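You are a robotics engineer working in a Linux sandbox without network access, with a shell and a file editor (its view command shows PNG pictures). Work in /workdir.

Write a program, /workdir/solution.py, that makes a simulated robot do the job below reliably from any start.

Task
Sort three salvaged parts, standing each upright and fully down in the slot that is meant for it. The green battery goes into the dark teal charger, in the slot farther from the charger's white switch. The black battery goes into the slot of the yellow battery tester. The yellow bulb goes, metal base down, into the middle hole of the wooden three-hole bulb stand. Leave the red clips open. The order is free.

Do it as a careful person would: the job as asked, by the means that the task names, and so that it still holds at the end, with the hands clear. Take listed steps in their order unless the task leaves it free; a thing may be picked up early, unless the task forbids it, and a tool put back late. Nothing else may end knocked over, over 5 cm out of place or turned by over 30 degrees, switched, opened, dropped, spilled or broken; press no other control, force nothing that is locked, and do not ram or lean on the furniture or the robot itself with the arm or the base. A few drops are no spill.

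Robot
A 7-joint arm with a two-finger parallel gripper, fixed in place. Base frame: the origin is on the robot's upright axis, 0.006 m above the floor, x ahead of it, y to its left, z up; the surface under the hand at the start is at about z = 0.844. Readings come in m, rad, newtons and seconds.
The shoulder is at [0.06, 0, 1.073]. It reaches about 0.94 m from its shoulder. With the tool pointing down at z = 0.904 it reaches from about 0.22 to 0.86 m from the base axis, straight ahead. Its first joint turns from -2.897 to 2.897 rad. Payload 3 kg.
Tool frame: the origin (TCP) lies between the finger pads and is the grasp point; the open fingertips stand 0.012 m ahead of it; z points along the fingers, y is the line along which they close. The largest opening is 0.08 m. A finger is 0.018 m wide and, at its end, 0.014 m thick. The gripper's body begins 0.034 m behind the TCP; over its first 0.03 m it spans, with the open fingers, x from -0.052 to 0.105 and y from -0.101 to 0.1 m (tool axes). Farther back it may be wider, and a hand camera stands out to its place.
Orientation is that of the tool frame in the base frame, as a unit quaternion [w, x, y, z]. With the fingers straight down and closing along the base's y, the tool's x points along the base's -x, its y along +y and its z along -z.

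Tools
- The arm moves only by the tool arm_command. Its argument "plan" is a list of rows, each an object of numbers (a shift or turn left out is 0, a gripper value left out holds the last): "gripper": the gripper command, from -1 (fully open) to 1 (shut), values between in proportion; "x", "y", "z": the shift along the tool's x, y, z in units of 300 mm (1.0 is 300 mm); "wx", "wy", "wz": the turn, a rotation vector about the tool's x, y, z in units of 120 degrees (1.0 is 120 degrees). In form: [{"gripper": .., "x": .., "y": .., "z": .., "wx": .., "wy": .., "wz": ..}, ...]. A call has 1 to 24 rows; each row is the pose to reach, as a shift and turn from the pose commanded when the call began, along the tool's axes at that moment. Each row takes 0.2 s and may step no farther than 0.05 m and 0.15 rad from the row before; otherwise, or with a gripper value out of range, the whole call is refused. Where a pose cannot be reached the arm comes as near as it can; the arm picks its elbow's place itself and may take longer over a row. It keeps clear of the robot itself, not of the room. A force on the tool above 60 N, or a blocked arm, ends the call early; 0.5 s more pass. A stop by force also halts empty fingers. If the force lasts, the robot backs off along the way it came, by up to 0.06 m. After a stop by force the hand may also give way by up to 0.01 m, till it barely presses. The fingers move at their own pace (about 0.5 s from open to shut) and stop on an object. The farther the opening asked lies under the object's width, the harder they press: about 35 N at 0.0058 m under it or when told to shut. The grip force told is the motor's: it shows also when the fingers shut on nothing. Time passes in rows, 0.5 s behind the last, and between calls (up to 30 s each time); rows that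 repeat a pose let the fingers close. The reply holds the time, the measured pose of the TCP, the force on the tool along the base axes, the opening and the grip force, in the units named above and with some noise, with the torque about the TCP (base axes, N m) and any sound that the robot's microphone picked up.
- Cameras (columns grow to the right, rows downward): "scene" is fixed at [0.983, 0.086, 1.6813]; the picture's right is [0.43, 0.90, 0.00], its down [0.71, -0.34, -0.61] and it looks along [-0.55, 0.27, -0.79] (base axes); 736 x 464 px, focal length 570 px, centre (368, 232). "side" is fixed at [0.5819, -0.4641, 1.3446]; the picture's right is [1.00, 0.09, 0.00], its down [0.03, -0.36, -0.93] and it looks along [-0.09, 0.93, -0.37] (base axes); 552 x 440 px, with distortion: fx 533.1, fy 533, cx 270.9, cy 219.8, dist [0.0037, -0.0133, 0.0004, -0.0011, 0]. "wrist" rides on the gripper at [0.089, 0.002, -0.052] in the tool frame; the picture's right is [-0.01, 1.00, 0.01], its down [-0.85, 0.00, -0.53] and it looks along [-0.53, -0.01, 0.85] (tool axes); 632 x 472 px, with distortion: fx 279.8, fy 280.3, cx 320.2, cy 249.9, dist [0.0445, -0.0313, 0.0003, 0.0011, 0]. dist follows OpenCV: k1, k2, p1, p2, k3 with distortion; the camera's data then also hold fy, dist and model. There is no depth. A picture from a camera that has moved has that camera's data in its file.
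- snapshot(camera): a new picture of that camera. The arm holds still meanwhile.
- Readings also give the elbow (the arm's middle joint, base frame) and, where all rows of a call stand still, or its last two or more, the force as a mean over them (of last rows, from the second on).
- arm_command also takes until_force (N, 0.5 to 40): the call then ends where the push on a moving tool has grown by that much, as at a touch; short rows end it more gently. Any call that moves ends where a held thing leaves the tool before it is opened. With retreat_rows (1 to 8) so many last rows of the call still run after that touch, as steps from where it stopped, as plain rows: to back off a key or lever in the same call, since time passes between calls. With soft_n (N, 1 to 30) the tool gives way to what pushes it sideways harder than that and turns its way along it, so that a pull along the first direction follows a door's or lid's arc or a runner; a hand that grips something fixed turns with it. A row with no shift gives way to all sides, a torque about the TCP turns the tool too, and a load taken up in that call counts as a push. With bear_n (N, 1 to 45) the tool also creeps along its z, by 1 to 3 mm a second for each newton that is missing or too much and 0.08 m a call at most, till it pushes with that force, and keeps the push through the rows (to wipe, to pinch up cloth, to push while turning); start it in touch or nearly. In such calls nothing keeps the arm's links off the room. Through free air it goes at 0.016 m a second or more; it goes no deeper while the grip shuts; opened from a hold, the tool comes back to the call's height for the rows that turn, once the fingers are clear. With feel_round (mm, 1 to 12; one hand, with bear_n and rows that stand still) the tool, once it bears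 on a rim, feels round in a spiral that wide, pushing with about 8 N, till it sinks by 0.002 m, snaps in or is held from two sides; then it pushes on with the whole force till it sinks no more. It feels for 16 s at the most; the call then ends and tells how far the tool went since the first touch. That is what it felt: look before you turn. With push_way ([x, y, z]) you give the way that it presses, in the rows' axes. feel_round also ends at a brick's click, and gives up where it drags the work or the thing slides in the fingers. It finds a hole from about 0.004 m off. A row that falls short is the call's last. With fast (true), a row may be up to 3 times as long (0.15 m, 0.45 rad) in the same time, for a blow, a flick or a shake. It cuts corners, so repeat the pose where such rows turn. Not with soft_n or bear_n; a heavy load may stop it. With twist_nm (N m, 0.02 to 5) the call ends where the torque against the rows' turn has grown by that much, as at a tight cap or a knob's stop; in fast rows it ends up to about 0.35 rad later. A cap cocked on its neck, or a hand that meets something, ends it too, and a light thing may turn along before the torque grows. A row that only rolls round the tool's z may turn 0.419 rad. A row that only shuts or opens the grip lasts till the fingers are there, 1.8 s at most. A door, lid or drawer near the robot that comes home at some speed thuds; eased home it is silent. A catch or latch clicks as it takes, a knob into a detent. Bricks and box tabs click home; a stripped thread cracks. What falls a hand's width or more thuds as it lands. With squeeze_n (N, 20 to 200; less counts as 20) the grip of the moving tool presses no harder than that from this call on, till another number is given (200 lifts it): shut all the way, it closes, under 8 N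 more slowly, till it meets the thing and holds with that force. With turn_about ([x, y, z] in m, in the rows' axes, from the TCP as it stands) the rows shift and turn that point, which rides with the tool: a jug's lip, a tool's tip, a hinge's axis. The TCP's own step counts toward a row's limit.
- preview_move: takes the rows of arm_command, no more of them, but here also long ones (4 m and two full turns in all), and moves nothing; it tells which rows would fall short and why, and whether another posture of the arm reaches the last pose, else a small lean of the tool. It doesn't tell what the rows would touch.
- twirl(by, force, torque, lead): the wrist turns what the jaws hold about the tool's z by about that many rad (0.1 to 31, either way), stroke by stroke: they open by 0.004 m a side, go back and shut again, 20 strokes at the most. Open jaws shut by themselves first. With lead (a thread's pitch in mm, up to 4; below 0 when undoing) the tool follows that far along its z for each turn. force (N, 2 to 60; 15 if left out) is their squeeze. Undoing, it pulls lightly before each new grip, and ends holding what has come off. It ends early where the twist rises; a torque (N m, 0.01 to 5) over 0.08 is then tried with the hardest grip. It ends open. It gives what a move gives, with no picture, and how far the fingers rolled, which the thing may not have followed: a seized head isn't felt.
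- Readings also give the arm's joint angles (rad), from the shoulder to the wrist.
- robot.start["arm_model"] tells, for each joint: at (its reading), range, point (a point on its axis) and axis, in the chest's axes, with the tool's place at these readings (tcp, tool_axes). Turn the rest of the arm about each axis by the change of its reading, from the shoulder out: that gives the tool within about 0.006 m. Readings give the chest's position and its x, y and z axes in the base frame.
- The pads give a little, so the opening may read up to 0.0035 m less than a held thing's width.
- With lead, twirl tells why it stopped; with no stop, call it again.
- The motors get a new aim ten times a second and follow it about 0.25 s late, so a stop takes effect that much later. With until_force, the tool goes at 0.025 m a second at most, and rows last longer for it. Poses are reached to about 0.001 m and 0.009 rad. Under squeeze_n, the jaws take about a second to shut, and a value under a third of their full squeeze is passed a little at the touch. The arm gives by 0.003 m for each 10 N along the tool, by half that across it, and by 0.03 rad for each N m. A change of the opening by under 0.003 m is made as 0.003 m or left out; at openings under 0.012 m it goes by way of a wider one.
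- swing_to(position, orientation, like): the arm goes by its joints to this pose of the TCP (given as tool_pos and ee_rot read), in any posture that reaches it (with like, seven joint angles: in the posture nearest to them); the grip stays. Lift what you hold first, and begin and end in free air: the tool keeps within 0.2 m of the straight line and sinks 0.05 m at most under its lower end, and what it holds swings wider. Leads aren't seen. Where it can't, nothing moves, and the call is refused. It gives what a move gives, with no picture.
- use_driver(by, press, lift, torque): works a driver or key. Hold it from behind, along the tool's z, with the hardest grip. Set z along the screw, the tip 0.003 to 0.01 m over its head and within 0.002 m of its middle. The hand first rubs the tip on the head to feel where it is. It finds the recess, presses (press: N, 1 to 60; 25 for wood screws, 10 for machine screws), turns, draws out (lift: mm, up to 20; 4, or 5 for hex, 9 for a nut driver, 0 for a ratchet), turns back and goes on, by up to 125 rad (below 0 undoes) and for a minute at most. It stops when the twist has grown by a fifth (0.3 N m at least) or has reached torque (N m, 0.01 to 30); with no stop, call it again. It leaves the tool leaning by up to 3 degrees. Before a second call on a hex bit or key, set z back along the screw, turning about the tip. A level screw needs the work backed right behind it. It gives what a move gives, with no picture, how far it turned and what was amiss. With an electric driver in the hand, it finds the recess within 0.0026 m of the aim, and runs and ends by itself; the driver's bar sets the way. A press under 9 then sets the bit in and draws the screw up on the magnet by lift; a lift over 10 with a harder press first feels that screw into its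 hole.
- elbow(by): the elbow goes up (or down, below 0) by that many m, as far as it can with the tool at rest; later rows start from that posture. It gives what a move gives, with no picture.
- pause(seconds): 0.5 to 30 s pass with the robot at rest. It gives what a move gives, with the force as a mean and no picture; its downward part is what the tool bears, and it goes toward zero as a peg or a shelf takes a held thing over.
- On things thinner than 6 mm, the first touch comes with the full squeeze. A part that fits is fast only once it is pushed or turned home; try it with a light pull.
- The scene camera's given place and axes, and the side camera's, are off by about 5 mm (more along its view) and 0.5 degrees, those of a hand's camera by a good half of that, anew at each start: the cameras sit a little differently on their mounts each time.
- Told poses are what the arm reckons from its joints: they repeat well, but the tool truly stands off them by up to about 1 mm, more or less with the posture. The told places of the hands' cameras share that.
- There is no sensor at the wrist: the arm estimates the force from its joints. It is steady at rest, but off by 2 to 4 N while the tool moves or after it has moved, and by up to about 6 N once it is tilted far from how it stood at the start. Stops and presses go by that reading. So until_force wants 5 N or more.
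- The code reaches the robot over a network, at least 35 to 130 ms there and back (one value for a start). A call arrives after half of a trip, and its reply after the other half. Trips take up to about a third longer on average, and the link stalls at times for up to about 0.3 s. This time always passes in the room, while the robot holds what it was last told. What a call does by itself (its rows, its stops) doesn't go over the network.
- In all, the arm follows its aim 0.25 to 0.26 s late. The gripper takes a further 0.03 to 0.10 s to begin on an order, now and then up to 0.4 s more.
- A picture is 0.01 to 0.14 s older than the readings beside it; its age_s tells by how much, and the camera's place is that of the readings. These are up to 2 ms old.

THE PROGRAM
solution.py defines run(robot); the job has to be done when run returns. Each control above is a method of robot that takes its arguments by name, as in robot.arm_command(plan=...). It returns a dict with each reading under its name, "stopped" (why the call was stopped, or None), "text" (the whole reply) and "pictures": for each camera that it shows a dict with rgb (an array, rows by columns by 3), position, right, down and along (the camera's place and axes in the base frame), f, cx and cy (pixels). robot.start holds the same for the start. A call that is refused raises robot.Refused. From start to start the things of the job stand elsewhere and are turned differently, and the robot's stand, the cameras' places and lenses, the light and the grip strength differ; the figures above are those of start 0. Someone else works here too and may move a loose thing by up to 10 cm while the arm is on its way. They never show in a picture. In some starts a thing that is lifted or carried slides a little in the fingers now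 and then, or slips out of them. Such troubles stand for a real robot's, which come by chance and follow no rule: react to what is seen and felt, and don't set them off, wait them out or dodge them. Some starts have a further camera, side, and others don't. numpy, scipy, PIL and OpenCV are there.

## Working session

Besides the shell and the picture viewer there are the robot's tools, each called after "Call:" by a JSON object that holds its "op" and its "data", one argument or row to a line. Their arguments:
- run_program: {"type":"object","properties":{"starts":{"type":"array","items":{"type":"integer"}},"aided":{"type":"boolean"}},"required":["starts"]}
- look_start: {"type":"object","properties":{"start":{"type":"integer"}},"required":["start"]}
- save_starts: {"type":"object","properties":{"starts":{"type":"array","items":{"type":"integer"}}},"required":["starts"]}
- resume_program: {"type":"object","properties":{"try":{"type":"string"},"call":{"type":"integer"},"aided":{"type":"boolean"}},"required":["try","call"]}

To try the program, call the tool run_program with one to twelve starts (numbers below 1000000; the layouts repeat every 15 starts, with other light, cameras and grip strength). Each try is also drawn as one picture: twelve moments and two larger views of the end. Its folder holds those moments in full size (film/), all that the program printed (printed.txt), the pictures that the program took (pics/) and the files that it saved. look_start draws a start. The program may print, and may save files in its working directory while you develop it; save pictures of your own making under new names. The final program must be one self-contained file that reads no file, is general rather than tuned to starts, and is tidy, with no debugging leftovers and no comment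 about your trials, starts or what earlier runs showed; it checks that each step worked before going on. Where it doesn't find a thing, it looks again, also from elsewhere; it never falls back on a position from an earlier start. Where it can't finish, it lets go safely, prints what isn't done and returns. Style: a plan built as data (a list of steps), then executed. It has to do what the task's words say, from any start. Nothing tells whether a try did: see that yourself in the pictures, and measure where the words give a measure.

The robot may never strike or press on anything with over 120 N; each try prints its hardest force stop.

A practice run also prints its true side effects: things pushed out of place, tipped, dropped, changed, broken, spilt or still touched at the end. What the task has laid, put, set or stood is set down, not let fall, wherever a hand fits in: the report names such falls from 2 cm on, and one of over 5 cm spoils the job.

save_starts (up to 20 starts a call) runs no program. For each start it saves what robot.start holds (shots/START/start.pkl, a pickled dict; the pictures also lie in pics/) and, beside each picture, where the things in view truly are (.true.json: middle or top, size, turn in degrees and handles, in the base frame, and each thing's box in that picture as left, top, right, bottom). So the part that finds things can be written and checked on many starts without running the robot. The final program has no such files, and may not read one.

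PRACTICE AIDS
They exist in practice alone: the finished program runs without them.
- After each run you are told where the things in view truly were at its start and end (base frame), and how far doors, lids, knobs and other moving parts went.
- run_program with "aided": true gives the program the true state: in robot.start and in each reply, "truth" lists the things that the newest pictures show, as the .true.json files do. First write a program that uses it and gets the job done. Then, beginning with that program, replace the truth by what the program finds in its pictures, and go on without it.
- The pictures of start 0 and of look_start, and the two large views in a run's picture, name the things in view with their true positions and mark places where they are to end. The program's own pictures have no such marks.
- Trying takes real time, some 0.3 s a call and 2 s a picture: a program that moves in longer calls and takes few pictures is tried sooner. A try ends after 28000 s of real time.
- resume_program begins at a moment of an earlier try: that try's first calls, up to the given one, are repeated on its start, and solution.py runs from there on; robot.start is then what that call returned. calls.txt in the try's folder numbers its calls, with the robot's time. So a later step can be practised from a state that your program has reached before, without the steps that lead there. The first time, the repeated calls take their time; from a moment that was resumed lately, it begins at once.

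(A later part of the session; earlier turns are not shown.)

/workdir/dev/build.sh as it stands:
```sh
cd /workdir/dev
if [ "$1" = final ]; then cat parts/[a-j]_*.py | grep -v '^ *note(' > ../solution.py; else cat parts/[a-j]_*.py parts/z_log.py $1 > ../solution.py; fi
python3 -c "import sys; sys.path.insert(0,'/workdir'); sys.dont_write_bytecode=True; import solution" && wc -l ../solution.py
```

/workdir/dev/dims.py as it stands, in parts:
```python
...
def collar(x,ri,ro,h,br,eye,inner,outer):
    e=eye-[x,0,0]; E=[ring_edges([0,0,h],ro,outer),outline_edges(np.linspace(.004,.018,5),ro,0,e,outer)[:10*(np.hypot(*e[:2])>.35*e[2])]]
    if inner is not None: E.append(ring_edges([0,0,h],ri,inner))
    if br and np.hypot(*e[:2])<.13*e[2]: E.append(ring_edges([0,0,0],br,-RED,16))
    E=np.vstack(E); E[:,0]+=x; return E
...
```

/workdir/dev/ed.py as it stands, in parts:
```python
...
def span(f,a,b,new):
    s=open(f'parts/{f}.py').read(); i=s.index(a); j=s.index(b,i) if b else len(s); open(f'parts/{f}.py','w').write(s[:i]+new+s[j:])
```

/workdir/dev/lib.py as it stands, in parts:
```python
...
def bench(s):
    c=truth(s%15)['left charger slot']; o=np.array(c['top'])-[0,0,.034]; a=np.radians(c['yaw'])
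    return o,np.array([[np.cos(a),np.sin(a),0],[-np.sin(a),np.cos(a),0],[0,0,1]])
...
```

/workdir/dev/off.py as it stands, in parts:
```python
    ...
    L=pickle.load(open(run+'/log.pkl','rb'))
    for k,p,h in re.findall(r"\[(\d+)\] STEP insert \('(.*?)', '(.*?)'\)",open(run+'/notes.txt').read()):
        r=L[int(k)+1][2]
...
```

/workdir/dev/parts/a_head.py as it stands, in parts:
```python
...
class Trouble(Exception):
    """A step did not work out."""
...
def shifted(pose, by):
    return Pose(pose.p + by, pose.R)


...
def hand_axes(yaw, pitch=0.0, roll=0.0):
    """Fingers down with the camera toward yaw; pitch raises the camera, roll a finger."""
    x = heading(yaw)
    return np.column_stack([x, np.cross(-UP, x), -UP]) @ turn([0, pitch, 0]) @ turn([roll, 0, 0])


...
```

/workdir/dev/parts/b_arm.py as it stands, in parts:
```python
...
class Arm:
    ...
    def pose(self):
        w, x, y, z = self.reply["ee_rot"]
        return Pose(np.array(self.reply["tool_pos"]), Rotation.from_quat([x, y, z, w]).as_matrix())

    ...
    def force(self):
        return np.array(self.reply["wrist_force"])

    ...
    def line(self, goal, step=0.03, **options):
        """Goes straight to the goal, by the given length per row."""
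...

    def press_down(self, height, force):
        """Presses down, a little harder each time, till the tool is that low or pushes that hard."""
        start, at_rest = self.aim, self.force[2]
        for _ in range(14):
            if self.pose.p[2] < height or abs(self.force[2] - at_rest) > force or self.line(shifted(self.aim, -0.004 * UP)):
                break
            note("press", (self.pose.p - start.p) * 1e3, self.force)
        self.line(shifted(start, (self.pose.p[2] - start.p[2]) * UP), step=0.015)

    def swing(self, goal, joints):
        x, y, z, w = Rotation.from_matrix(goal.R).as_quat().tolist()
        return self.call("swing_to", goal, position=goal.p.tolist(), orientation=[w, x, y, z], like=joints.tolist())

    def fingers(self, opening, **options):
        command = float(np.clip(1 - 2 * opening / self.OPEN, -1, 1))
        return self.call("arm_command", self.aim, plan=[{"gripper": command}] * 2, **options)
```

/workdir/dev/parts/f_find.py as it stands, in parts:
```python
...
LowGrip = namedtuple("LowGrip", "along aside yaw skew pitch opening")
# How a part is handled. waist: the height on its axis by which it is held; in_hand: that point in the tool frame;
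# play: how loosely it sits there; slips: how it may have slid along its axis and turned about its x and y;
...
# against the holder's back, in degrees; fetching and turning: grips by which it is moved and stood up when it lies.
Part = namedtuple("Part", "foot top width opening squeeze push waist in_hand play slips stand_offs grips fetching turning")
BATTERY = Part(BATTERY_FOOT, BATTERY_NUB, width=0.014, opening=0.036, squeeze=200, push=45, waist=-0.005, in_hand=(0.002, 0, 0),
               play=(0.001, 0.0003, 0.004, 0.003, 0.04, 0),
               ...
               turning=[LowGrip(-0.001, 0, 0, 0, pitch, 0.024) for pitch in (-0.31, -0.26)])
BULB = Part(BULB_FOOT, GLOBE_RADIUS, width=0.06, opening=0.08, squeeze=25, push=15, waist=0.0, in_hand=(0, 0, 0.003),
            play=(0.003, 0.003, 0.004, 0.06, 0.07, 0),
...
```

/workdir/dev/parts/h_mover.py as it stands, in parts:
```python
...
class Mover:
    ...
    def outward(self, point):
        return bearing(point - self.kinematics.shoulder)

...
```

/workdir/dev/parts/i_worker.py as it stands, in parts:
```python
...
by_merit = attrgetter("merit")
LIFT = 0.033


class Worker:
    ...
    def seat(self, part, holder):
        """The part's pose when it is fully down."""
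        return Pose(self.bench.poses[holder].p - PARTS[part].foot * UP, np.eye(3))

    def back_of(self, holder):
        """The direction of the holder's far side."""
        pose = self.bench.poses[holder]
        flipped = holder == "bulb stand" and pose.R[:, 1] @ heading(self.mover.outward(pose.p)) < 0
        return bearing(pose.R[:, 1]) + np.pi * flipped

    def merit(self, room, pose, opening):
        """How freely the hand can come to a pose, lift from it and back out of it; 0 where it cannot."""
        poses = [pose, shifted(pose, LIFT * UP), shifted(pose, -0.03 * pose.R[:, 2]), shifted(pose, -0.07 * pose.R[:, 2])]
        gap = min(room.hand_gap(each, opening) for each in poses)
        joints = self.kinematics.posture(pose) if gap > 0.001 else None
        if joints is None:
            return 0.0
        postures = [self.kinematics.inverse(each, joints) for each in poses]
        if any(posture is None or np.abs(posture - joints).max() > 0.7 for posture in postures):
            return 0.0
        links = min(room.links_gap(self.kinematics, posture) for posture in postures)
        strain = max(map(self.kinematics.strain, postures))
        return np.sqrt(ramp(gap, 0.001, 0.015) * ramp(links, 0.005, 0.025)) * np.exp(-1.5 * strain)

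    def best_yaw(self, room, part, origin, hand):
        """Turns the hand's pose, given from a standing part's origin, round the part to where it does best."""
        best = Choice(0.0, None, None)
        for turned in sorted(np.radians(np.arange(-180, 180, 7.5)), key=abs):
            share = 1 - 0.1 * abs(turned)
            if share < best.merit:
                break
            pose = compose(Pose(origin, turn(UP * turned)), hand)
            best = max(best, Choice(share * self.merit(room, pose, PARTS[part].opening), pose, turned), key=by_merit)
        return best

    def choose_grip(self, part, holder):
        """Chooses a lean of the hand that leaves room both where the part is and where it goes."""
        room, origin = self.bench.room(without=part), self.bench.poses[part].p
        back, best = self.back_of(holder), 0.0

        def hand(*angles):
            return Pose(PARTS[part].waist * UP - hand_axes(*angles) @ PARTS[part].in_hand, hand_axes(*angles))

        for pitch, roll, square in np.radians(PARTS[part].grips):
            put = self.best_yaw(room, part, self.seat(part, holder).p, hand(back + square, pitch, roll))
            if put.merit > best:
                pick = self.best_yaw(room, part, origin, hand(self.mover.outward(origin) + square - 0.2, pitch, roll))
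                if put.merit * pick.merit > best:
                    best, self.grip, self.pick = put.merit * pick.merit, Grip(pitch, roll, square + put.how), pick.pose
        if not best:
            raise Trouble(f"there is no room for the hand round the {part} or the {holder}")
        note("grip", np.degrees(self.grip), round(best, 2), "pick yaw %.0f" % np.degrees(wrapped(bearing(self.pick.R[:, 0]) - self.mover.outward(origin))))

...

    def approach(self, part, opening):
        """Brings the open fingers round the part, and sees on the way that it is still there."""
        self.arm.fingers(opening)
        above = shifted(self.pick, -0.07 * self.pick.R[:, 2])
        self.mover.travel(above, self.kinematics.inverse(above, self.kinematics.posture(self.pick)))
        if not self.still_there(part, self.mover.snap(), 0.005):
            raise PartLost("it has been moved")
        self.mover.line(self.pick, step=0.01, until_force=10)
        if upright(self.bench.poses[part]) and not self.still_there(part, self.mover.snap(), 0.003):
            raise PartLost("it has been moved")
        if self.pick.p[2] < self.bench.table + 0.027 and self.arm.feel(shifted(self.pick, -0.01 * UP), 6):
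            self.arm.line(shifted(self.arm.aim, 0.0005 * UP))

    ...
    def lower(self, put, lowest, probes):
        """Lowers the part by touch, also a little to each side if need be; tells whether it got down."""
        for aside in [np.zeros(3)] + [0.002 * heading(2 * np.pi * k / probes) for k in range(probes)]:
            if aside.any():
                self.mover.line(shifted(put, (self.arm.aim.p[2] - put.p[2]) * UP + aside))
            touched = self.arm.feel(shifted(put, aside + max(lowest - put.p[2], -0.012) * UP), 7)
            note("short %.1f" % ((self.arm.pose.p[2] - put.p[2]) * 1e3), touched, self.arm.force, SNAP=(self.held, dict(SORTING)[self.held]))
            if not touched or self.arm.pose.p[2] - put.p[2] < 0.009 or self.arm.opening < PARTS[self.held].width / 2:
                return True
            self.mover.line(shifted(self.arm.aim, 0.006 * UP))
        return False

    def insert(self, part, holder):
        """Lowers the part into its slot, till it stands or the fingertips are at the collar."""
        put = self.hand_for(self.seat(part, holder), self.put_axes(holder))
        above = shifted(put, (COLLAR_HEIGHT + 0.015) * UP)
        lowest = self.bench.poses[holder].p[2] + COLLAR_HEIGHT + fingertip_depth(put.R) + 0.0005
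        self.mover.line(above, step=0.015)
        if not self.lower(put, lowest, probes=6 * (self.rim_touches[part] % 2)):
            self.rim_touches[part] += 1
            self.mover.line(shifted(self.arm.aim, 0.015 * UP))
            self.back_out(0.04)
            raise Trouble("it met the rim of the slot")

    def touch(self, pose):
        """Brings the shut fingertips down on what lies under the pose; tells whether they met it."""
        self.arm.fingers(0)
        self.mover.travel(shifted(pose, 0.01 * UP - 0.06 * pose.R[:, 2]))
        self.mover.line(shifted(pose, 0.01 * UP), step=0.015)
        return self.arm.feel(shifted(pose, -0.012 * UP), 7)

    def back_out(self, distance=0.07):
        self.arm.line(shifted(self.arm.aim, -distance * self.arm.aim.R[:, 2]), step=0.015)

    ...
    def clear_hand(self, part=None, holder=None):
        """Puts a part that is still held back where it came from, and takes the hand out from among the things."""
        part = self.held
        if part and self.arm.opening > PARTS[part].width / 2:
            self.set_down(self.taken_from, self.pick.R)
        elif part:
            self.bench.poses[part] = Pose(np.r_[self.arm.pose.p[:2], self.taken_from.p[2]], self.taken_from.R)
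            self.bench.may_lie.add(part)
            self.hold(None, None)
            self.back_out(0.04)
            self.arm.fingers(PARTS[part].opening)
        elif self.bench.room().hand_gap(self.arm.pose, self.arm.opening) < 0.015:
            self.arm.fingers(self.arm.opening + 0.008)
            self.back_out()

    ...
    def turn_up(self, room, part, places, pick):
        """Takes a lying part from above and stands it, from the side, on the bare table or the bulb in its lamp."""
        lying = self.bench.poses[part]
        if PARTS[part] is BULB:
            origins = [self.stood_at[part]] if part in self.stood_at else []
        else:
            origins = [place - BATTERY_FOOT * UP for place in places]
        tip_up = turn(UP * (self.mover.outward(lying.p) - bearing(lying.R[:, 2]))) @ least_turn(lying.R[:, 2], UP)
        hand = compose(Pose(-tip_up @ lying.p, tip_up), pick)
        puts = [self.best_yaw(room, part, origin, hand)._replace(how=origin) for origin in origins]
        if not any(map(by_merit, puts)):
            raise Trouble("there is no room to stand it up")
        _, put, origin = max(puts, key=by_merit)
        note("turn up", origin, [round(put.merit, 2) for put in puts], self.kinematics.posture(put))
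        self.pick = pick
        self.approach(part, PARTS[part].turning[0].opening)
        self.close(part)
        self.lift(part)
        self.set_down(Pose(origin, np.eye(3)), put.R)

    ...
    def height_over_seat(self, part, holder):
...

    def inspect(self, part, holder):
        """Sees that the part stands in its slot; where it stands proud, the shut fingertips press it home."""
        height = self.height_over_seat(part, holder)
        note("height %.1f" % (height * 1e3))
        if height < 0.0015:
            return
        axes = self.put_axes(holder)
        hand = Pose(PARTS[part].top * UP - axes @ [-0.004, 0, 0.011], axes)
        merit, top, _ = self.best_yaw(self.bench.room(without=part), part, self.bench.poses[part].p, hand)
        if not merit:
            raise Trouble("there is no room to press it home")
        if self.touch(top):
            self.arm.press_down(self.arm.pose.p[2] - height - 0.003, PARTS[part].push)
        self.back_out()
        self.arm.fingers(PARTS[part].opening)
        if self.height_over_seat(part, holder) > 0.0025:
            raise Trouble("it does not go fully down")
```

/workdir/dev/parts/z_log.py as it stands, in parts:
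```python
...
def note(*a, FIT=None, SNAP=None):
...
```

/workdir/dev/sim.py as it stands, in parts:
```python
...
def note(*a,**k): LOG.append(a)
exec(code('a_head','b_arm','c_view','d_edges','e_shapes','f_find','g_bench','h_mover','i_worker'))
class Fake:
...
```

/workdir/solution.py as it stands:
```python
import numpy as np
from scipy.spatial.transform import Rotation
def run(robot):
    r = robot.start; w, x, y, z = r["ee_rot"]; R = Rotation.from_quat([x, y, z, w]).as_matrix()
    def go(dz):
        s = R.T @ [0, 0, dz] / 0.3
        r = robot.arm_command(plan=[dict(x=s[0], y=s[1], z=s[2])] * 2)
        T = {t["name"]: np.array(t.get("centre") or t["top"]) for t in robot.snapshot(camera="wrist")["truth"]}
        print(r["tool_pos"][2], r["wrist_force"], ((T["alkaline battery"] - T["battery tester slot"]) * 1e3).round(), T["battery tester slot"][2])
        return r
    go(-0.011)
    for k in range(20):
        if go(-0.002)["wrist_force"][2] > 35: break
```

```bash
cd /workdir/dev; cat > /tmp/e.py <<'EOF'
import sys; sys.path.insert(0,'.'); from ed import *
span('b_arm','    def press_down(','    def swing(',
'''    def press_down(self, height, force):
        """Presses down, a little harder each time, till one step after the tool is that low, or till it pushes that hard."""
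        start = self.aim
        for _ in range(16):
            low_enough = self.pose.p[2] < height
            stopped = self.line(shifted(self.aim, -0.0035 * UP))
            note("press", (self.pose.p - start.p) * 1e3, self.force)
            if low_enough or stopped or self.force[2] > force:
                break
        self.line(shifted(start, (self.pose.p[2] - start.p[2]) * UP), step=0.015)

''')
sub('f_find','squeeze push waist','squeeze sunk waist','squeeze=200, push=45','squeeze=200, sunk=0.018','squeeze=25, push=15','squeeze=25, sunk=0.013',
'# How a part is handled. waist:','# How a part is handled. sunk: how near its seat it must be to have passed the rim; waist:')
sub('i_worker',
'LIFT = 0.033\n','LIFT = 0.033\nHARDEST_PUSH = 46\n',
'''    def merit(self, room, pose, opening):
''','''    def merit(self, room, pose, opening, lift=LIFT):
''',
'poses = [pose, shifted(pose, LIFT * UP),','poses = [pose, shifted(pose, lift * UP),',
'def best_yaw(self, room, part, origin, hand):','def best_yaw(self, room, origin, hand, *how):',
'self.merit(room, pose, PARTS[part].opening), pose, turned)','self.merit(room, pose, *how), pose, turned)',
'''        back, best = self.back_of(holder), 0.0
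''','''        back, opening, best = self.back_of(holder), PARTS[part].opening, 0.0
''',
'self.best_yaw(room, part, self.seat(part, holder).p, hand(back + square, pitch, roll))','self.best_yaw(room, self.seat(part, holder).p, hand(back + square, pitch, roll), opening)',
'self.best_yaw(room, part, origin, hand(self.mover.outward(origin) + square - 0.2, pitch, roll))','self.best_yaw(room, origin, hand(self.mover.outward(origin) + square - 0.2, pitch, roll), opening)',
'self.best_yaw(room, part, origin, hand)._replace','self.best_yaw(room, origin, hand, PARTS[part].opening)._replace',
'''self.arm.pose.p[2] - put.p[2] < 0.009 or self.arm.opening < PARTS[self.held].width / 2:''','''self.arm.pose.p[2] - put.p[2] < PARTS[self.held].sunk or not self.holding():''',
'''        if part and self.arm.opening > PARTS[part].width / 2:''','''        if self.holding():''',
'''    def approach(self, part, opening):''','''    def holding(self):
        return bool(self.held) and self.arm.opening > PARTS[self.held].width / 2

    def approach(self, part, opening):''',
'''        """Lowers the part into its slot, till it stands or the fingertips are at the collar."""''',
'''        """Lowers the part into its slot, and pushes on till it stands or the fingertips are at the collar."""''',
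'''            raise Trouble("it met the rim of the slot")
''','''            raise Trouble("it met the rim of the slot")
        if self.holding():
            self.arm.press_down(max(put.p[2] + 0.002, lowest + 0.001), HARDEST_PUSH)
            note("home %.1f" % ((self.arm.pose.p[2] - put.p[2]) * 1e3), SNAP=(part, holder))
''')
span('i_worker','    def inspect(',None,
'''    def press_home(self, part, holder, height):
        """Presses a part that stands proud with the shut fingertips, as upright as there is room for."""
        room, origin = self.bench.room(without=part), self.bench.poses[part].p
        leans = [hand_axes(self.back_of(holder), pitch) for pitch in np.radians(np.arange(0, 41, 8))]
        choices = [self.best_yaw(room, origin, Pose(PARTS[part].top * UP - axes @ [-0.004, 0, 0.011], axes), 0, 0.01)
                   for axes in leans]
        merit, top, _ = max(choices, key=lambda choice: min(choice.merit, 0.4))
        note("press home", [round(choice.merit, 2) for choice in choices])
        if not merit:
            raise Trouble("there is no room to press it home")
        if self.touch(top):
            self.arm.press_down(self.arm.pose.p[2] - height + 0.001, HARDEST_PUSH)
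        self.back_out()
        self.arm.fingers(PARTS[part].opening)

    def inspect(self, part, holder):
        """Sees that the part stands fully down in its slot."""
        height = self.height_over_seat(part, holder)
        note("height %.1f" % (height * 1e3))
        if height > 0.0013:
            self.press_home(part, holder, height)
            if self.height_over_seat(part, holder) > 0.002:
                raise Trouble("it does not go fully down")


''')
EOF
python3 - < /tmp/e.py; sh build.sh
cat > sm.py <<'EOF'
"""sm.py NNN : short account of each try of a run"""
import sys,glob,re
for d in sorted(glob.glob(f'/workdir/runs/{sys.argv[1]}_*')):
    out=[]; f=0
    for l in open(d+'/notes.txt'):
        w=l.split()
        if len(w)<2: continue
        if 'STEP insert' in l: out.append('| '+l.split("'")[1][:5]); f=0
        elif w[1]=='short': out.append('s'+w[2])
        elif w[1]=='press' and w[2]!='home': f=max(f,float(l.split(']')[-2].split()[-1]))
        elif w[1]=='home': out.append(f'F{f:.0f} h{w[2]}'+(' '+re.sub(r'[ .]+',' ',l[l.index('OFFSET')+7:].strip()) if 'OFFSET' in l else ''))
        elif w[1]=='height': out.append('H'+w[2])
        elif w[1] in('TROUBLE','HEARD','REFUSED','roll','lay','turn') or l.startswith('Trace') or 'press home' in l: out.append('<'+l.strip()[:48]+'>')
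    print(d.split('_')[-1],' '.join(out))
EOF
```

```text
1728 ../solution.py
```

Call:
{"op": "run_program", "data": {
  "starts": [111,113,47,116,117,118],
  "aided": true
}}

```text
start 111: the program ran to its end; ended at 240 s after 161 calls; force stops 0; side effects: none; picture: runs/026_start111/film.png
truly, at the start (base frame, m): rechargeable battery middle [0.621, 0.236, 0.876], turned 73.0 degrees; left charger slot top [0.857, 0.325, 0.881], turned -88.0 degrees; alkaline battery middle [0.559, 0.332, 0.876], turned 104.0 degrees; battery tester slot top [0.449, 0.037, 0.875], turned -81.0 degrees; light bulb middle [0.868, -0.06, 0.94], turned -88.0 degrees; middle bulb stand hole top [0.617, 0.044, 0.858], turned -71.0 degrees; battery tester clip middle [0.47, 0.04, 0.943], turned to 100.0 degrees (shut 0.0, open 100.0); light bulb middle [0.596, 0.107, 0.912], turned -71.0 degrees; battery tray middle [0.6, 0.292, 0.857], turned -80.0 degrees; battery tester button middle [0.374, 0.025, 0.878], slid to -0.0 (shut 0.0, open 0.003); battery tester middle [0.413, 0.031, 0.886], turned -81.0 degrees; used battery box middle [0.72, 0.376, 0.883], turned -88.0 degrees; bulb stand middle [0.617, 0.044, 0.864], turned -71.0 degrees
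truly, at the end (base frame, m): rechargeable battery middle [0.858, 0.324, 0.906], turned 1.0 degrees; left charger slot top [0.857, 0.325, 0.881], turned -88.0 degrees; alkaline battery middle [0.45, 0.036, 0.901], turned 89.0 degrees; battery tester slot top [0.45, 0.036, 0.875], turned -82.0 degrees; light bulb middle [0.617, 0.044, 0.912], turned -61.0 degrees; middle bulb stand hole top [0.617, 0.044, 0.858], turned -71.0 degrees; battery tester clip middle [0.472, 0.04, 0.943], turned to 100.0 degrees (shut 0.0, open 100.0); light bulb middle [0.596, 0.107, 0.912], turned -71.0 degrees; battery tester button middle [0.375, 0.025, 0.878], slid to -0.0 (shut 0.0, open 0.003); battery tester middle [0.415, 0.031, 0.886], turned -82.0 degrees; battery tray middle [0.6, 0.292, 0.857], turned -80.0 degrees; light bulb middle [0.638, -0.018, 0.912], turned -71.0 degrees; bulb stand middle [0.617, 0.044, 0.864], turned -71.0 degrees; used battery box middle [0.72, 0.376, 0.883], turned -88.0 degrees
truly, parts that move: battery tester clip turns from 0 (shut) to 100 (open) degrees: 100 at the start, 100 to 100 on the way, 100 at the end; battery tester button slides from 0 (shut) to 3 (open) mm: -0 at the start, -0 to -0 on the way, -0 at the end; top left bench drawer slides from 0 (shut) to 560 (open) mm: 0 at the start, 0 to 0 on the way, 0 at the end; battery charger switch turns from -12 (shut) to 12 (open) degrees: -12 at the start, -12 to -12 on the way, -12 at the end; right charger clip turns from 0 (shut) to 100 (open) degrees: 100 at the start, 100 to 100 on the way, 100 at the end; left charger clip turns from 0 (shut) to 100 (open) degrees: 100 at the start, 100 to 100 on the way, 100 at the end; blue cabinet drawer in the fifth row and first col slides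 from 0 (shut) to 95 (open) mm: 0 at the start, 0 to 0 on the way, 0 at the end; bulb tester switch turns from -12 (shut) to 12 (open) degrees: -12 at the start, -12 to -12 on the way, -12 at the end

start 113: the program ran to its end; ended at 243 s after 157 calls; force stops 0; side effects: none; picture: runs/026_start113/film.png
truly, at the start (base frame, m): rechargeable battery middle [0.539, 0.123, 0.889], turned -13.0 degrees; left charger slot top [0.801, 0.274, 0.893], turned -83.0 degrees; alkaline battery middle [0.513, 0.237, 0.889], turned -87.0 degrees; battery tester slot top [0.432, -0.063, 0.887], turned -83.0 degrees; light bulb middle [0.846, -0.108, 0.952], turned -83.0 degrees; middle bulb stand hole top [0.59, -0.036, 0.871], turned -78.0 degrees; battery tester clip middle [0.453, -0.06, 0.956], turned to 100.0 degrees (shut 0.0, open 100.0); battery tester button middle [0.357, -0.072, 0.89], slid to -0.0 (shut 0.0, open 0.003); battery tester middle [0.396, -0.067, 0.898], turned -83.0 degrees; light bulb middle [0.604, -0.101, 0.924], turned -78.0 degrees; light bulb middle [0.576, 0.028, 0.924], turned -78.0 degrees; game disc middle [0.6, -0.238, 0.882], turned -83.0 degrees; bulb stand middle [0.59, -0.036, 0.876], turned -78.0 degrees; disc rest middle [0.6, -0.238, 0.87], turned -83.0 degrees; game disc middle [0.618, -0.392, 0.882], turned -33.0 degrees; disc rest middle [0.618, -0.392, 0.87], turned -83.0 degrees
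truly, at the end (base frame, m): rechargeable battery middle [0.801, 0.275, 0.919], turned 12.0 degrees; left charger slot top [0.801, 0.274, 0.893], turned -83.0 degrees; alkaline battery middle [0.432, -0.063, 0.913], turned -105.0 degrees; battery tester slot top [0.432, -0.063, 0.887], turned -83.0 degrees; light bulb middle [0.59, -0.037, 0.924], turned 121.0 degrees; middle bulb stand hole top [0.59, -0.036, 0.871], turned -78.0 degrees; light bulb middle [0.576, 0.028, 0.924], turned -78.0 degrees; battery tester clip middle [0.453, -0.06, 0.956], turned to 100.0 degrees (shut 0.0, open 100.0); battery tray middle [0.56, 0.212, 0.869], turned -69.0 degrees; light bulb middle [0.604, -0.101, 0.924], turned -78.0 degrees; battery tester button middle [0.357, -0.072, 0.891], slid to -0.0 (shut 0.0, open 0.003); battery tester middle [0.396, -0.067, 0.898], turned -83.0 degrees; bulb stand middle [0.59, -0.036, 0.876], turned -78.0 degrees; used battery box middle [0.66, 0.313, 0.896], turned -83.0 degrees; right charger clip middle [0.827, 0.237, 0.962], turned to 100.0 degrees (shut 0.0, open 100.0); battery charger switch middle [0.804, 0.179, 0.9], turned to -12.0 degrees (shut -12.0, open 12.0)
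truly, parts that move: battery tester clip turns from 0 (shut) to 100 (open) degrees: 100 at the start, 100 to 100 on the way, 100 at the end; battery tester button slides from 0 (shut) to 3 (open) mm: -0 at the start, -0 to -0 on the way, -0 at the end; right charger clip turns from 0 (shut) to 100 (open) degrees: 100 at the start, 100 to 100 on the way, 100 at the end; left charger clip turns from 0 (shut) to 100 (open) degrees: 100 at the start, 100 to 100 on the way, 100 at the end; battery charger switch turns from -12 (shut) to 12 (open) degrees: -12 at the start, -12 to -12 on the way, -12 at the end; top left bench drawer slides from 0 (shut) to 560 (open) mm: 0 at the start, 0 to 0 on the way, 0 at the end; blue cabinet drawer in the fifth row and first col slides from 0 (shut) to 95 (open) mm: 0 at the start, 0 to 0 on the way, 0 at the end; bulb tester switch turns from -12 (shut) to 12 (open) degrees: -12 at the start, -12 to -12 on the way, -12 at the end

start 47: the program ran to its end; ended at 232 s after 151 calls; force stops 0; side effects: none; picture: runs/026_start47/film.png
truly, at the start (base frame, m): rechargeable battery middle [0.298, 0.562, 0.883], turned -74.0 degrees; left charger slot top [0.432, 0.803, 0.888], turned -42.0 degrees; alkaline battery middle [0.359, 0.588, 0.883], turned -137.0 degrees; battery tester slot top [0.369, 0.321, 0.882], turned -31.0 degrees; light bulb middle [0.717, 0.544, 0.947], turned -42.0 degrees; middle bulb stand hole top [0.479, 0.433, 0.865], turned -48.0 degrees; battery tester clip middle [0.38, 0.34, 0.95], turned to 100.0 degrees (shut 0.0, open 100.0); light bulb middle [0.434, 0.482, 0.919], turned -48.0 degrees; light bulb middle [0.523, 0.384, 0.919], turned -48.0 degrees; bulb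 stand middle [0.479, 0.433, 0.871], turned -48.0 degrees; battery tester middle [0.351, 0.29, 0.893], turned -31.0 degrees; battery tester button middle [0.33, 0.256, 0.885], slid to -0.0 (shut 0.0, open 0.003); battery tray middle [0.269, 0.596, 0.864], turned -36.0 degrees; used battery box middle [0.3, 0.74, 0.89], turned -42.0 degrees; battery charger switch middle [0.497, 0.733, 0.894], turned to -12.0 degrees (shut -12.0, open 12.0); game disc middle [0.615, 0.284, 0.876], turned -42.0 degrees
truly, at the end (base frame, m): rechargeable battery middle [0.433, 0.804, 0.914], turned -60.0 degrees; left charger slot top [0.432, 0.803, 0.888], turned -42.0 degrees; alkaline battery middle [0.369, 0.321, 0.907], turned -92.0 degrees; battery tester slot top [0.369, 0.321, 0.882], turned -31.0 degrees; light bulb middle [0.48, 0.432, 0.919], turned 155.0 degrees; middle bulb stand hole top [0.479, 0.433, 0.865], turned -48.0 degrees; battery tester clip middle [0.38, 0.34, 0.95], turned to 100.0 degrees (shut 0.0, open 100.0); battery tester button middle [0.33, 0.256, 0.885], slid to -0.0 (shut 0.0, open 0.003); light bulb middle [0.434, 0.482, 0.919], turned -48.0 degrees; battery tester middle [0.351, 0.29, 0.893], turned -31.0 degrees; light bulb middle [0.523, 0.384, 0.919], turned -48.0 degrees; bulb stand middle [0.479, 0.433, 0.871], turned -48.0 degrees; battery tray middle [0.269, 0.596, 0.864], turned -36.0 degrees
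truly, parts that move: battery tester clip turns from 0 (shut) to 100 (open) degrees: 100 at the start, 100 to 100 on the way, 100 at the end; battery tester button slides from 0 (shut) to 3 (open) mm: -0 at the start, -0 to -0 on the way, -0 at the end; battery charger switch turns from -12 (shut) to 12 (open) degrees: -12 at the start, -12 to -12 on the way, -12 at the end; top left bench drawer slides from 0 (shut) to 560 (open) mm: 0 at the start, 0 to 0 on the way, 0 at the end; right charger clip turns from 0 (shut) to 100 (open) degrees: 100 at the start, 100 to 100 on the way, 100 at the end; left charger clip turns from 0 (shut) to 100 (open) degrees: 100 at the start, 100 to 100 on the way, 100 at the end; blue cabinet drawer in the fifth row and first col slides from 0 (shut) to 95 (open) mm: 0 at the start, 0 to 0 on the way, 0 at the end; bulb tester switch turns from -12 (shut) to 12 (open) degrees: -12 at the start, -12 to -12 on the way, -12 at the end

start 116: the program ran to its end; ended at 929 s after 694 calls; force stops 0; side effects: none; picture: runs/026_start116/film.png
truly, at the start (base frame, m): rechargeable battery middle [0.543, 0.127, 0.871], turned -59.0 degrees; left charger slot top [0.831, 0.197, 0.876], turned -89.0 degrees; alkaline battery middle [0.584, 0.114, 0.871], turned 111.0 degrees; battery tester slot top [0.438, -0.103, 0.87], turned -94.0 degrees; light bulb middle [0.84, -0.188, 0.935], turned -89.0 degrees; middle bulb stand hole top [0.609, -0.085, 0.853], turned -70.0 degrees; battery tester clip middle [0.459, -0.105, 0.938], turned to 100.0 degrees (shut 0.0, open 100.0); light bulb middle [0.632, -0.147, 0.907], turned -70.0 degrees; game disc middle [0.583, -0.294, 0.863], turned -89.0 degrees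; disc rest middle [0.583, -0.294, 0.852], turned -89.0 degrees; battery tester button middle [0.362, -0.099, 0.873], slid to -0.0 (shut 0.0, open 0.003); battery tester middle [0.402, -0.101, 0.881], turned -94.0 degrees; light bulb middle [0.586, -0.023, 0.907], turned -70.0 degrees; game disc middle [0.586, -0.449, 0.863], turned -39.0 degrees; disc rest middle [0.586, -0.449, 0.852], turned -89.0 degrees; bulb stand middle [0.609, -0.085, 0.859], turned -70.0 degrees
truly, at the end (base frame, m): rechargeable battery middle [0.832, 0.196, 0.901], turned -35.0 degrees; left charger slot top [0.832, 0.197, 0.876], turned -89.0 degrees; alkaline battery middle [0.438, -0.104, 0.895], turned 124.0 degrees; battery tester slot top [0.438, -0.103, 0.87], turned -94.0 degrees; light bulb middle [0.602, -0.078, 0.905], turned -38.0 degrees; middle bulb stand hole top [0.614, -0.085, 0.853], turned -70.0 degrees; light bulb middle [0.587, -0.009, 0.905], turned -63.0 degrees; battery tester clip middle [0.459, -0.105, 0.938], turned to 100.0 degrees (shut 0.0, open 100.0); battery tray middle [0.583, 0.153, 0.852], turned -69.0 degrees; battery tester button middle [0.362, -0.099, 0.873], slid to -0.0 (shut 0.0, open 0.003); battery tester middle [0.402, -0.101, 0.881], turned -94.0 degrees; light bulb middle [0.636, -0.147, 0.907], turned -70.0 degrees; bulb stand middle [0.614, -0.085, 0.859], turned -70.0 degrees; used battery box middle [0.695, 0.249, 0.878], turned -89.0 degrees; right charger clip middle [0.854, 0.157, 0.944], turned to 100.0 degrees (shut 0.0, open 100.0); battery charger switch middle [0.825, 0.102, 0.882], turned to -12.0 degrees (shut -12.0, open 12.0)
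truly, parts that move: battery tester clip turns from 0 (shut) to 100 (open) degrees: 100 at the start, 100 to 100 on the way, 100 at the end; battery tester button slides from 0 (shut) to 3 (open) mm: -0 at the start, -0 to -0 on the way, -0 at the end; right charger clip turns from 0 (shut) to 100 (open) degrees: 100 at the start, 100 to 100 on the way, 100 at the end; battery charger switch turns from -12 (shut) to 12 (open) degrees: -12 at the start, -12 to -12 on the way, -12 at the end; top left bench drawer slides from 0 (shut) to 560 (open) mm: 0 at the start, 0 to 0 on the way, 0 at the end; left charger clip turns from 0 (shut) to 100 (open) degrees: 100 at the start, 100 to 100 on the way, 100 at the end; blue cabinet drawer in the fifth row and first col slides from 0 (shut) to 95 (open) mm: 0 at the start, 0 to 0 on the way, 0 at the end; blue cabinet drawer in the fifth row and third col slides from 0 (shut) to 95 (open) mm: 0 at the start, 0 to 0 on the way, 0 at the end
Trying again: standing the yellow bulb in the bulb stand, as the bulb stand was not found.
Trying again: standing the yellow bulb in the bulb stand, as the bulb stand was not found.
Trying again: standing the yellow bulb in the bulb stand, as the bulb stand was not found.
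Trying again: standing the yellow bulb in the bulb stand, as the bulb stand was not found.
Trying again: standing the yellow bulb in the bulb stand, as the bulb stand was not found.
Trying again: standing the yellow bulb in the bulb stand, as the bulb stand was not found.
Trying again: standing the yellow bulb in the bulb stand, as the bulb stand was not found.
Trying again: standing the yellow bulb in the bulb stand, as the bulb stand was not found.
Trying again: standing the yellow bulb in the bulb stand, as the bulb stand was not found.
Not done: standing the yellow bulb in the bulb stand, as the bulb stand was not found.

start 117: the program ran to its end; ended at 237 s after 157 calls; force stops 0; side effects: none; picture: runs/026_start117/film.png
truly, at the start (base frame, m): rechargeable battery middle [0.598, 0.182, 0.884], turned -148.0 degrees; left charger slot top [0.825, 0.158, 0.889], turned -85.0 degrees; alkaline battery middle [0.525, 0.107, 0.884], turned 22.0 degrees; battery tester slot top [0.455, -0.156, 0.883], turned -82.0 degrees; light bulb middle [0.858, -0.225, 0.948], turned -85.0 degrees; middle bulb stand hole top [0.606, -0.149, 0.866], turned -66.0 degrees; battery tray middle [0.575, 0.12, 0.865], turned -85.0 degrees; used battery box middle [0.686, 0.202, 0.889], turned -85.0 degrees
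truly, at the end (base frame, m): rechargeable battery middle [0.826, 0.159, 0.914], turned -138.0 degrees; left charger slot top [0.825, 0.158, 0.889], turned -85.0 degrees; alkaline battery middle [0.456, -0.156, 0.908], turned 23.0 degrees; battery tester slot top [0.455, -0.156, 0.883], turned -82.0 degrees; light bulb middle [0.605, -0.15, 0.92], turned -56.0 degrees; middle bulb stand hole top [0.606, -0.149, 0.866], turned -66.0 degrees; light bulb middle [0.579, -0.089, 0.92], turned -66.0 degrees; battery tester clip middle [0.476, -0.153, 0.951], turned to 100.0 degrees (shut 0.0, open 100.0); battery tray middle [0.575, 0.12, 0.865], turned -85.0 degrees; used battery box middle [0.686, 0.202, 0.889], turned -85.0 degrees; battery tester button middle [0.38, -0.166, 0.886], slid to -0.0 (shut 0.0, open 0.003); battery tester middle [0.419, -0.161, 0.894], turned -82.0 degrees; bulb stand middle [0.606, -0.149, 0.872], turned -66.0 degrees; light bulb middle [0.633, -0.209, 0.92], turned -66.0 degrees; right charger clip middle [0.85, 0.12, 0.957], turned to 100.0 degrees (shut 0.0, open 100.0); cabinet foot middle [0.901, 0.096, 1.18], turned -37.0 degrees
truly, parts that move: battery tester clip turns from 0 (shut) to 100 (open) degrees: 100 at the start, 100 to 100 on the way, 100 at the end; battery tester button slides from 0 (shut) to 3 (open) mm: -0 at the start, -0 to -0 on the way, -0 at the end; left charger clip turns from 0 (shut) to 100 (open) degrees: 100 at the start, 100 to 100 on the way, 100 at the end; right charger clip turns from 0 (shut) to 100 (open) degrees: 100 at the start, 100 to 100 on the way, 100 at the end; top left bench drawer slides from 0 (shut) to 560 (open) mm: 0 at the start, 0 to 0 on the way, 0 at the end; battery charger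 switch turns from -12 (shut) to 12 (open) degrees: -12 at the start, -12 to -12 on the way, -12 at the end; blue cabinet drawer in the fifth row and first col slides from 0 (shut) to 95 (open) mm: 0 at the start, 0 to 0 on the way, 0 at the end; bulb tester switch turns from -12 (shut) to 12 (open) degrees: -12 at the start, -12 to -12 on the way, -12 at the end

start 118: the program ran to its end; ended at 223 s after 153 calls; force stops 0; side effects: none; picture: runs/026_start118/film.png
truly, at the start (base frame, m): rechargeable battery middle [0.588, 0.22, 0.88], turned -169.0 degrees; left charger slot top [0.812, 0.19, 0.884], turned -84.0 degrees; alkaline battery middle [0.538, 0.107, 0.88], turned 135.0 degrees; battery tester slot top [0.428, -0.143, 0.878], turned -90.0 degrees; light bulb middle [0.851, -0.193, 0.943], turned -84.0 degrees; middle bulb stand hole top [0.588, -0.109, 0.862], turned -66.0 degrees; battery tester clip middle [0.45, -0.143, 0.946], turned to 100.0 degrees (shut 0.0, open 100.0); light bulb middle [0.561, -0.048, 0.915], turned -66.0 degrees; light bulb middle [0.615, -0.169, 0.915], turned -66.0 degrees; battery tester button middle [0.352, -0.143, 0.881], slid to -0.0 (shut 0.0, open 0.003); battery tester middle [0.392, -0.143, 0.889], turned -90.0 degrees; bulb stand middle [0.588, -0.109, 0.867], turned -66.0 degrees; battery tray middle [0.554, 0.139, 0.86], turned -78.0 degrees; game disc middle [0.602, -0.318, 0.873], turned -84.0 degrees; disc rest middle [0.602, -0.318, 0.861], turned -84.0 degrees
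truly, at the end (base frame, m): rechargeable battery middle [0.812, 0.191, 0.91], turned -159.0 degrees; left charger slot top [0.812, 0.19, 0.884], turned -84.0 degrees; alkaline battery middle [0.428, -0.143, 0.904], turned 136.0 degrees; battery tester slot top [0.429, -0.143, 0.878], turned -90.0 degrees; light bulb middle [0.588, -0.109, 0.915], turned 145.0 degrees; middle bulb stand hole top [0.588, -0.109, 0.862], turned -66.0 degrees; light bulb middle [0.561, -0.048, 0.915], turned -66.0 degrees; battery tester clip middle [0.45, -0.143, 0.947], turned to 100.0 degrees (shut 0.0, open 100.0); battery tray middle [0.554, 0.139, 0.86], turned -78.0 degrees; light bulb middle [0.615, -0.169, 0.915], turned -66.0 degrees; used battery box middle [0.672, 0.231, 0.884], turned -84.0 degrees; bulb stand middle [0.588, -0.109, 0.867], turned -66.0 degrees; battery tester button middle [0.353, -0.143, 0.881], slid to -0.0 (shut 0.0, open 0.003); battery tester middle [0.393, -0.143, 0.889], turned -90.0 degrees; right charger clip middle [0.838, 0.153, 0.953], turned to 100.0 degrees (shut 0.0, open 100.0); left charger clip middle [0.834, 0.192, 0.953], turned to 100.0 degrees (shut 0.0, open 100.0)
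truly, parts that move: battery tester clip turns from 0 (shut) to 100 (open) degrees: 100 at the start, 100 to 100 on the way, 100 at the end; battery tester button slides from 0 (shut) to 3 (open) mm: -0 at the start, -0 to -0 on the way, -0 at the end; right charger clip turns from 0 (shut) to 100 (open) degrees: 100 at the start, 100 to 100 on the way, 100 at the end; left charger clip turns from 0 (shut) to 100 (open) degrees: 100 at the start, 100 to 100 on the way, 100 at the end; top left bench drawer slides from 0 (shut) to 560 (open) mm: 0 at the start, 0 to 0 on the way, 0 at the end; battery charger switch turns from -12 (shut) to 12 (open) degrees: -12 at the start, -12 to -12 on the way, -12 at the end; blue cabinet drawer in the fifth row and first col slides from 0 (shut) to 95 (open) mm: 0 at the start, 0 to 0 on the way, 0 at the end; blue cabinet drawer in the fifth row and fifth col slides from 0 (shut) to 95 (open) mm: 0 at the start, 0 to 0 on the way, 0 at the end
```

```bash
cd /workdir/dev; python3 sm.py 026
```

```text
start111 | yello s-0.5 F7 h-0.5 [ 0 0 54 ] tilt 0 H-0.6 | black s9.1 F34 h-1.1 [ 0 0 26 ] tilt 2 H-0.0 | green s0.4 F4 h0.3 [ 1 -1 26 ] tilt 0 H-0.1
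start113 | yello s-1.3 F8 h-1.3 [ 0 -1 54 ] tilt 1 H-0.6 | black s-0.9 F10 h-0.8 [ 0 0 26 ] tilt 0 H-0.6 | green s0.4 F2 h-0.4 [ 0 1 26 ] tilt 0 H-0.8
start116 | yello s1.8 F6 h1.7 [-3 0 54 ] tilt 6 <[117] TROUBLE the bulb stand was not found> <[173] TROUBLE the bulb stand was not found> <[223] TROUBLE the bulb stand was not found> <[279] TROUBLE the bulb stand was not found> <[334] TROUBLE the bulb stand was not found> <[380] TROUBLE the bulb stand was not found> <[438] TROUBLE the bulb stand was not found> <[495] TROUBLE the bulb stand was not found> <[553] TROUBLE the bulb stand was not found> <[609] TROUBLE the bulb stand was not found> | black s-1.1 F10 h-1.1 [ 0 -1 25 ] tilt 0 H-0.7 | green s-0.3 F4 h-0.6 [ 0 -1 25 ] tilt 0 H-0.5
start117 | yello s-0.7 F4 h-0.9 [-1 0 54 ] tilt 0 H-0.3 | black s-0.6 F12 h-0.6 [ 0 0 25 ] tilt 0 H-0.2 | green s-0.3 F4 h-0.8 [ 1 1 25 ] tilt 1 H-0.1
start118 | yello s0.6 F11 h0.6 [ 0 0 53 ] tilt 0 H0.2 | black s-0.4 F16 h-0.4 [-1 0 26 ] tilt 0 H-0.4 | green s0.9 F6 h0.9 [ 0 1 26 ] tilt 1 H-0.4
start47 | yello s-0.1 F8 h-0.1 [ 0 0 54 ] tilt 0 H-0.9 | black s-0.9 F11 h-0.9 [ 0 0 25 ] tilt 0 H-0.5 | green s1.4 F4 h0.8 [ 1 0 26 ] tilt 1 H0.1
```

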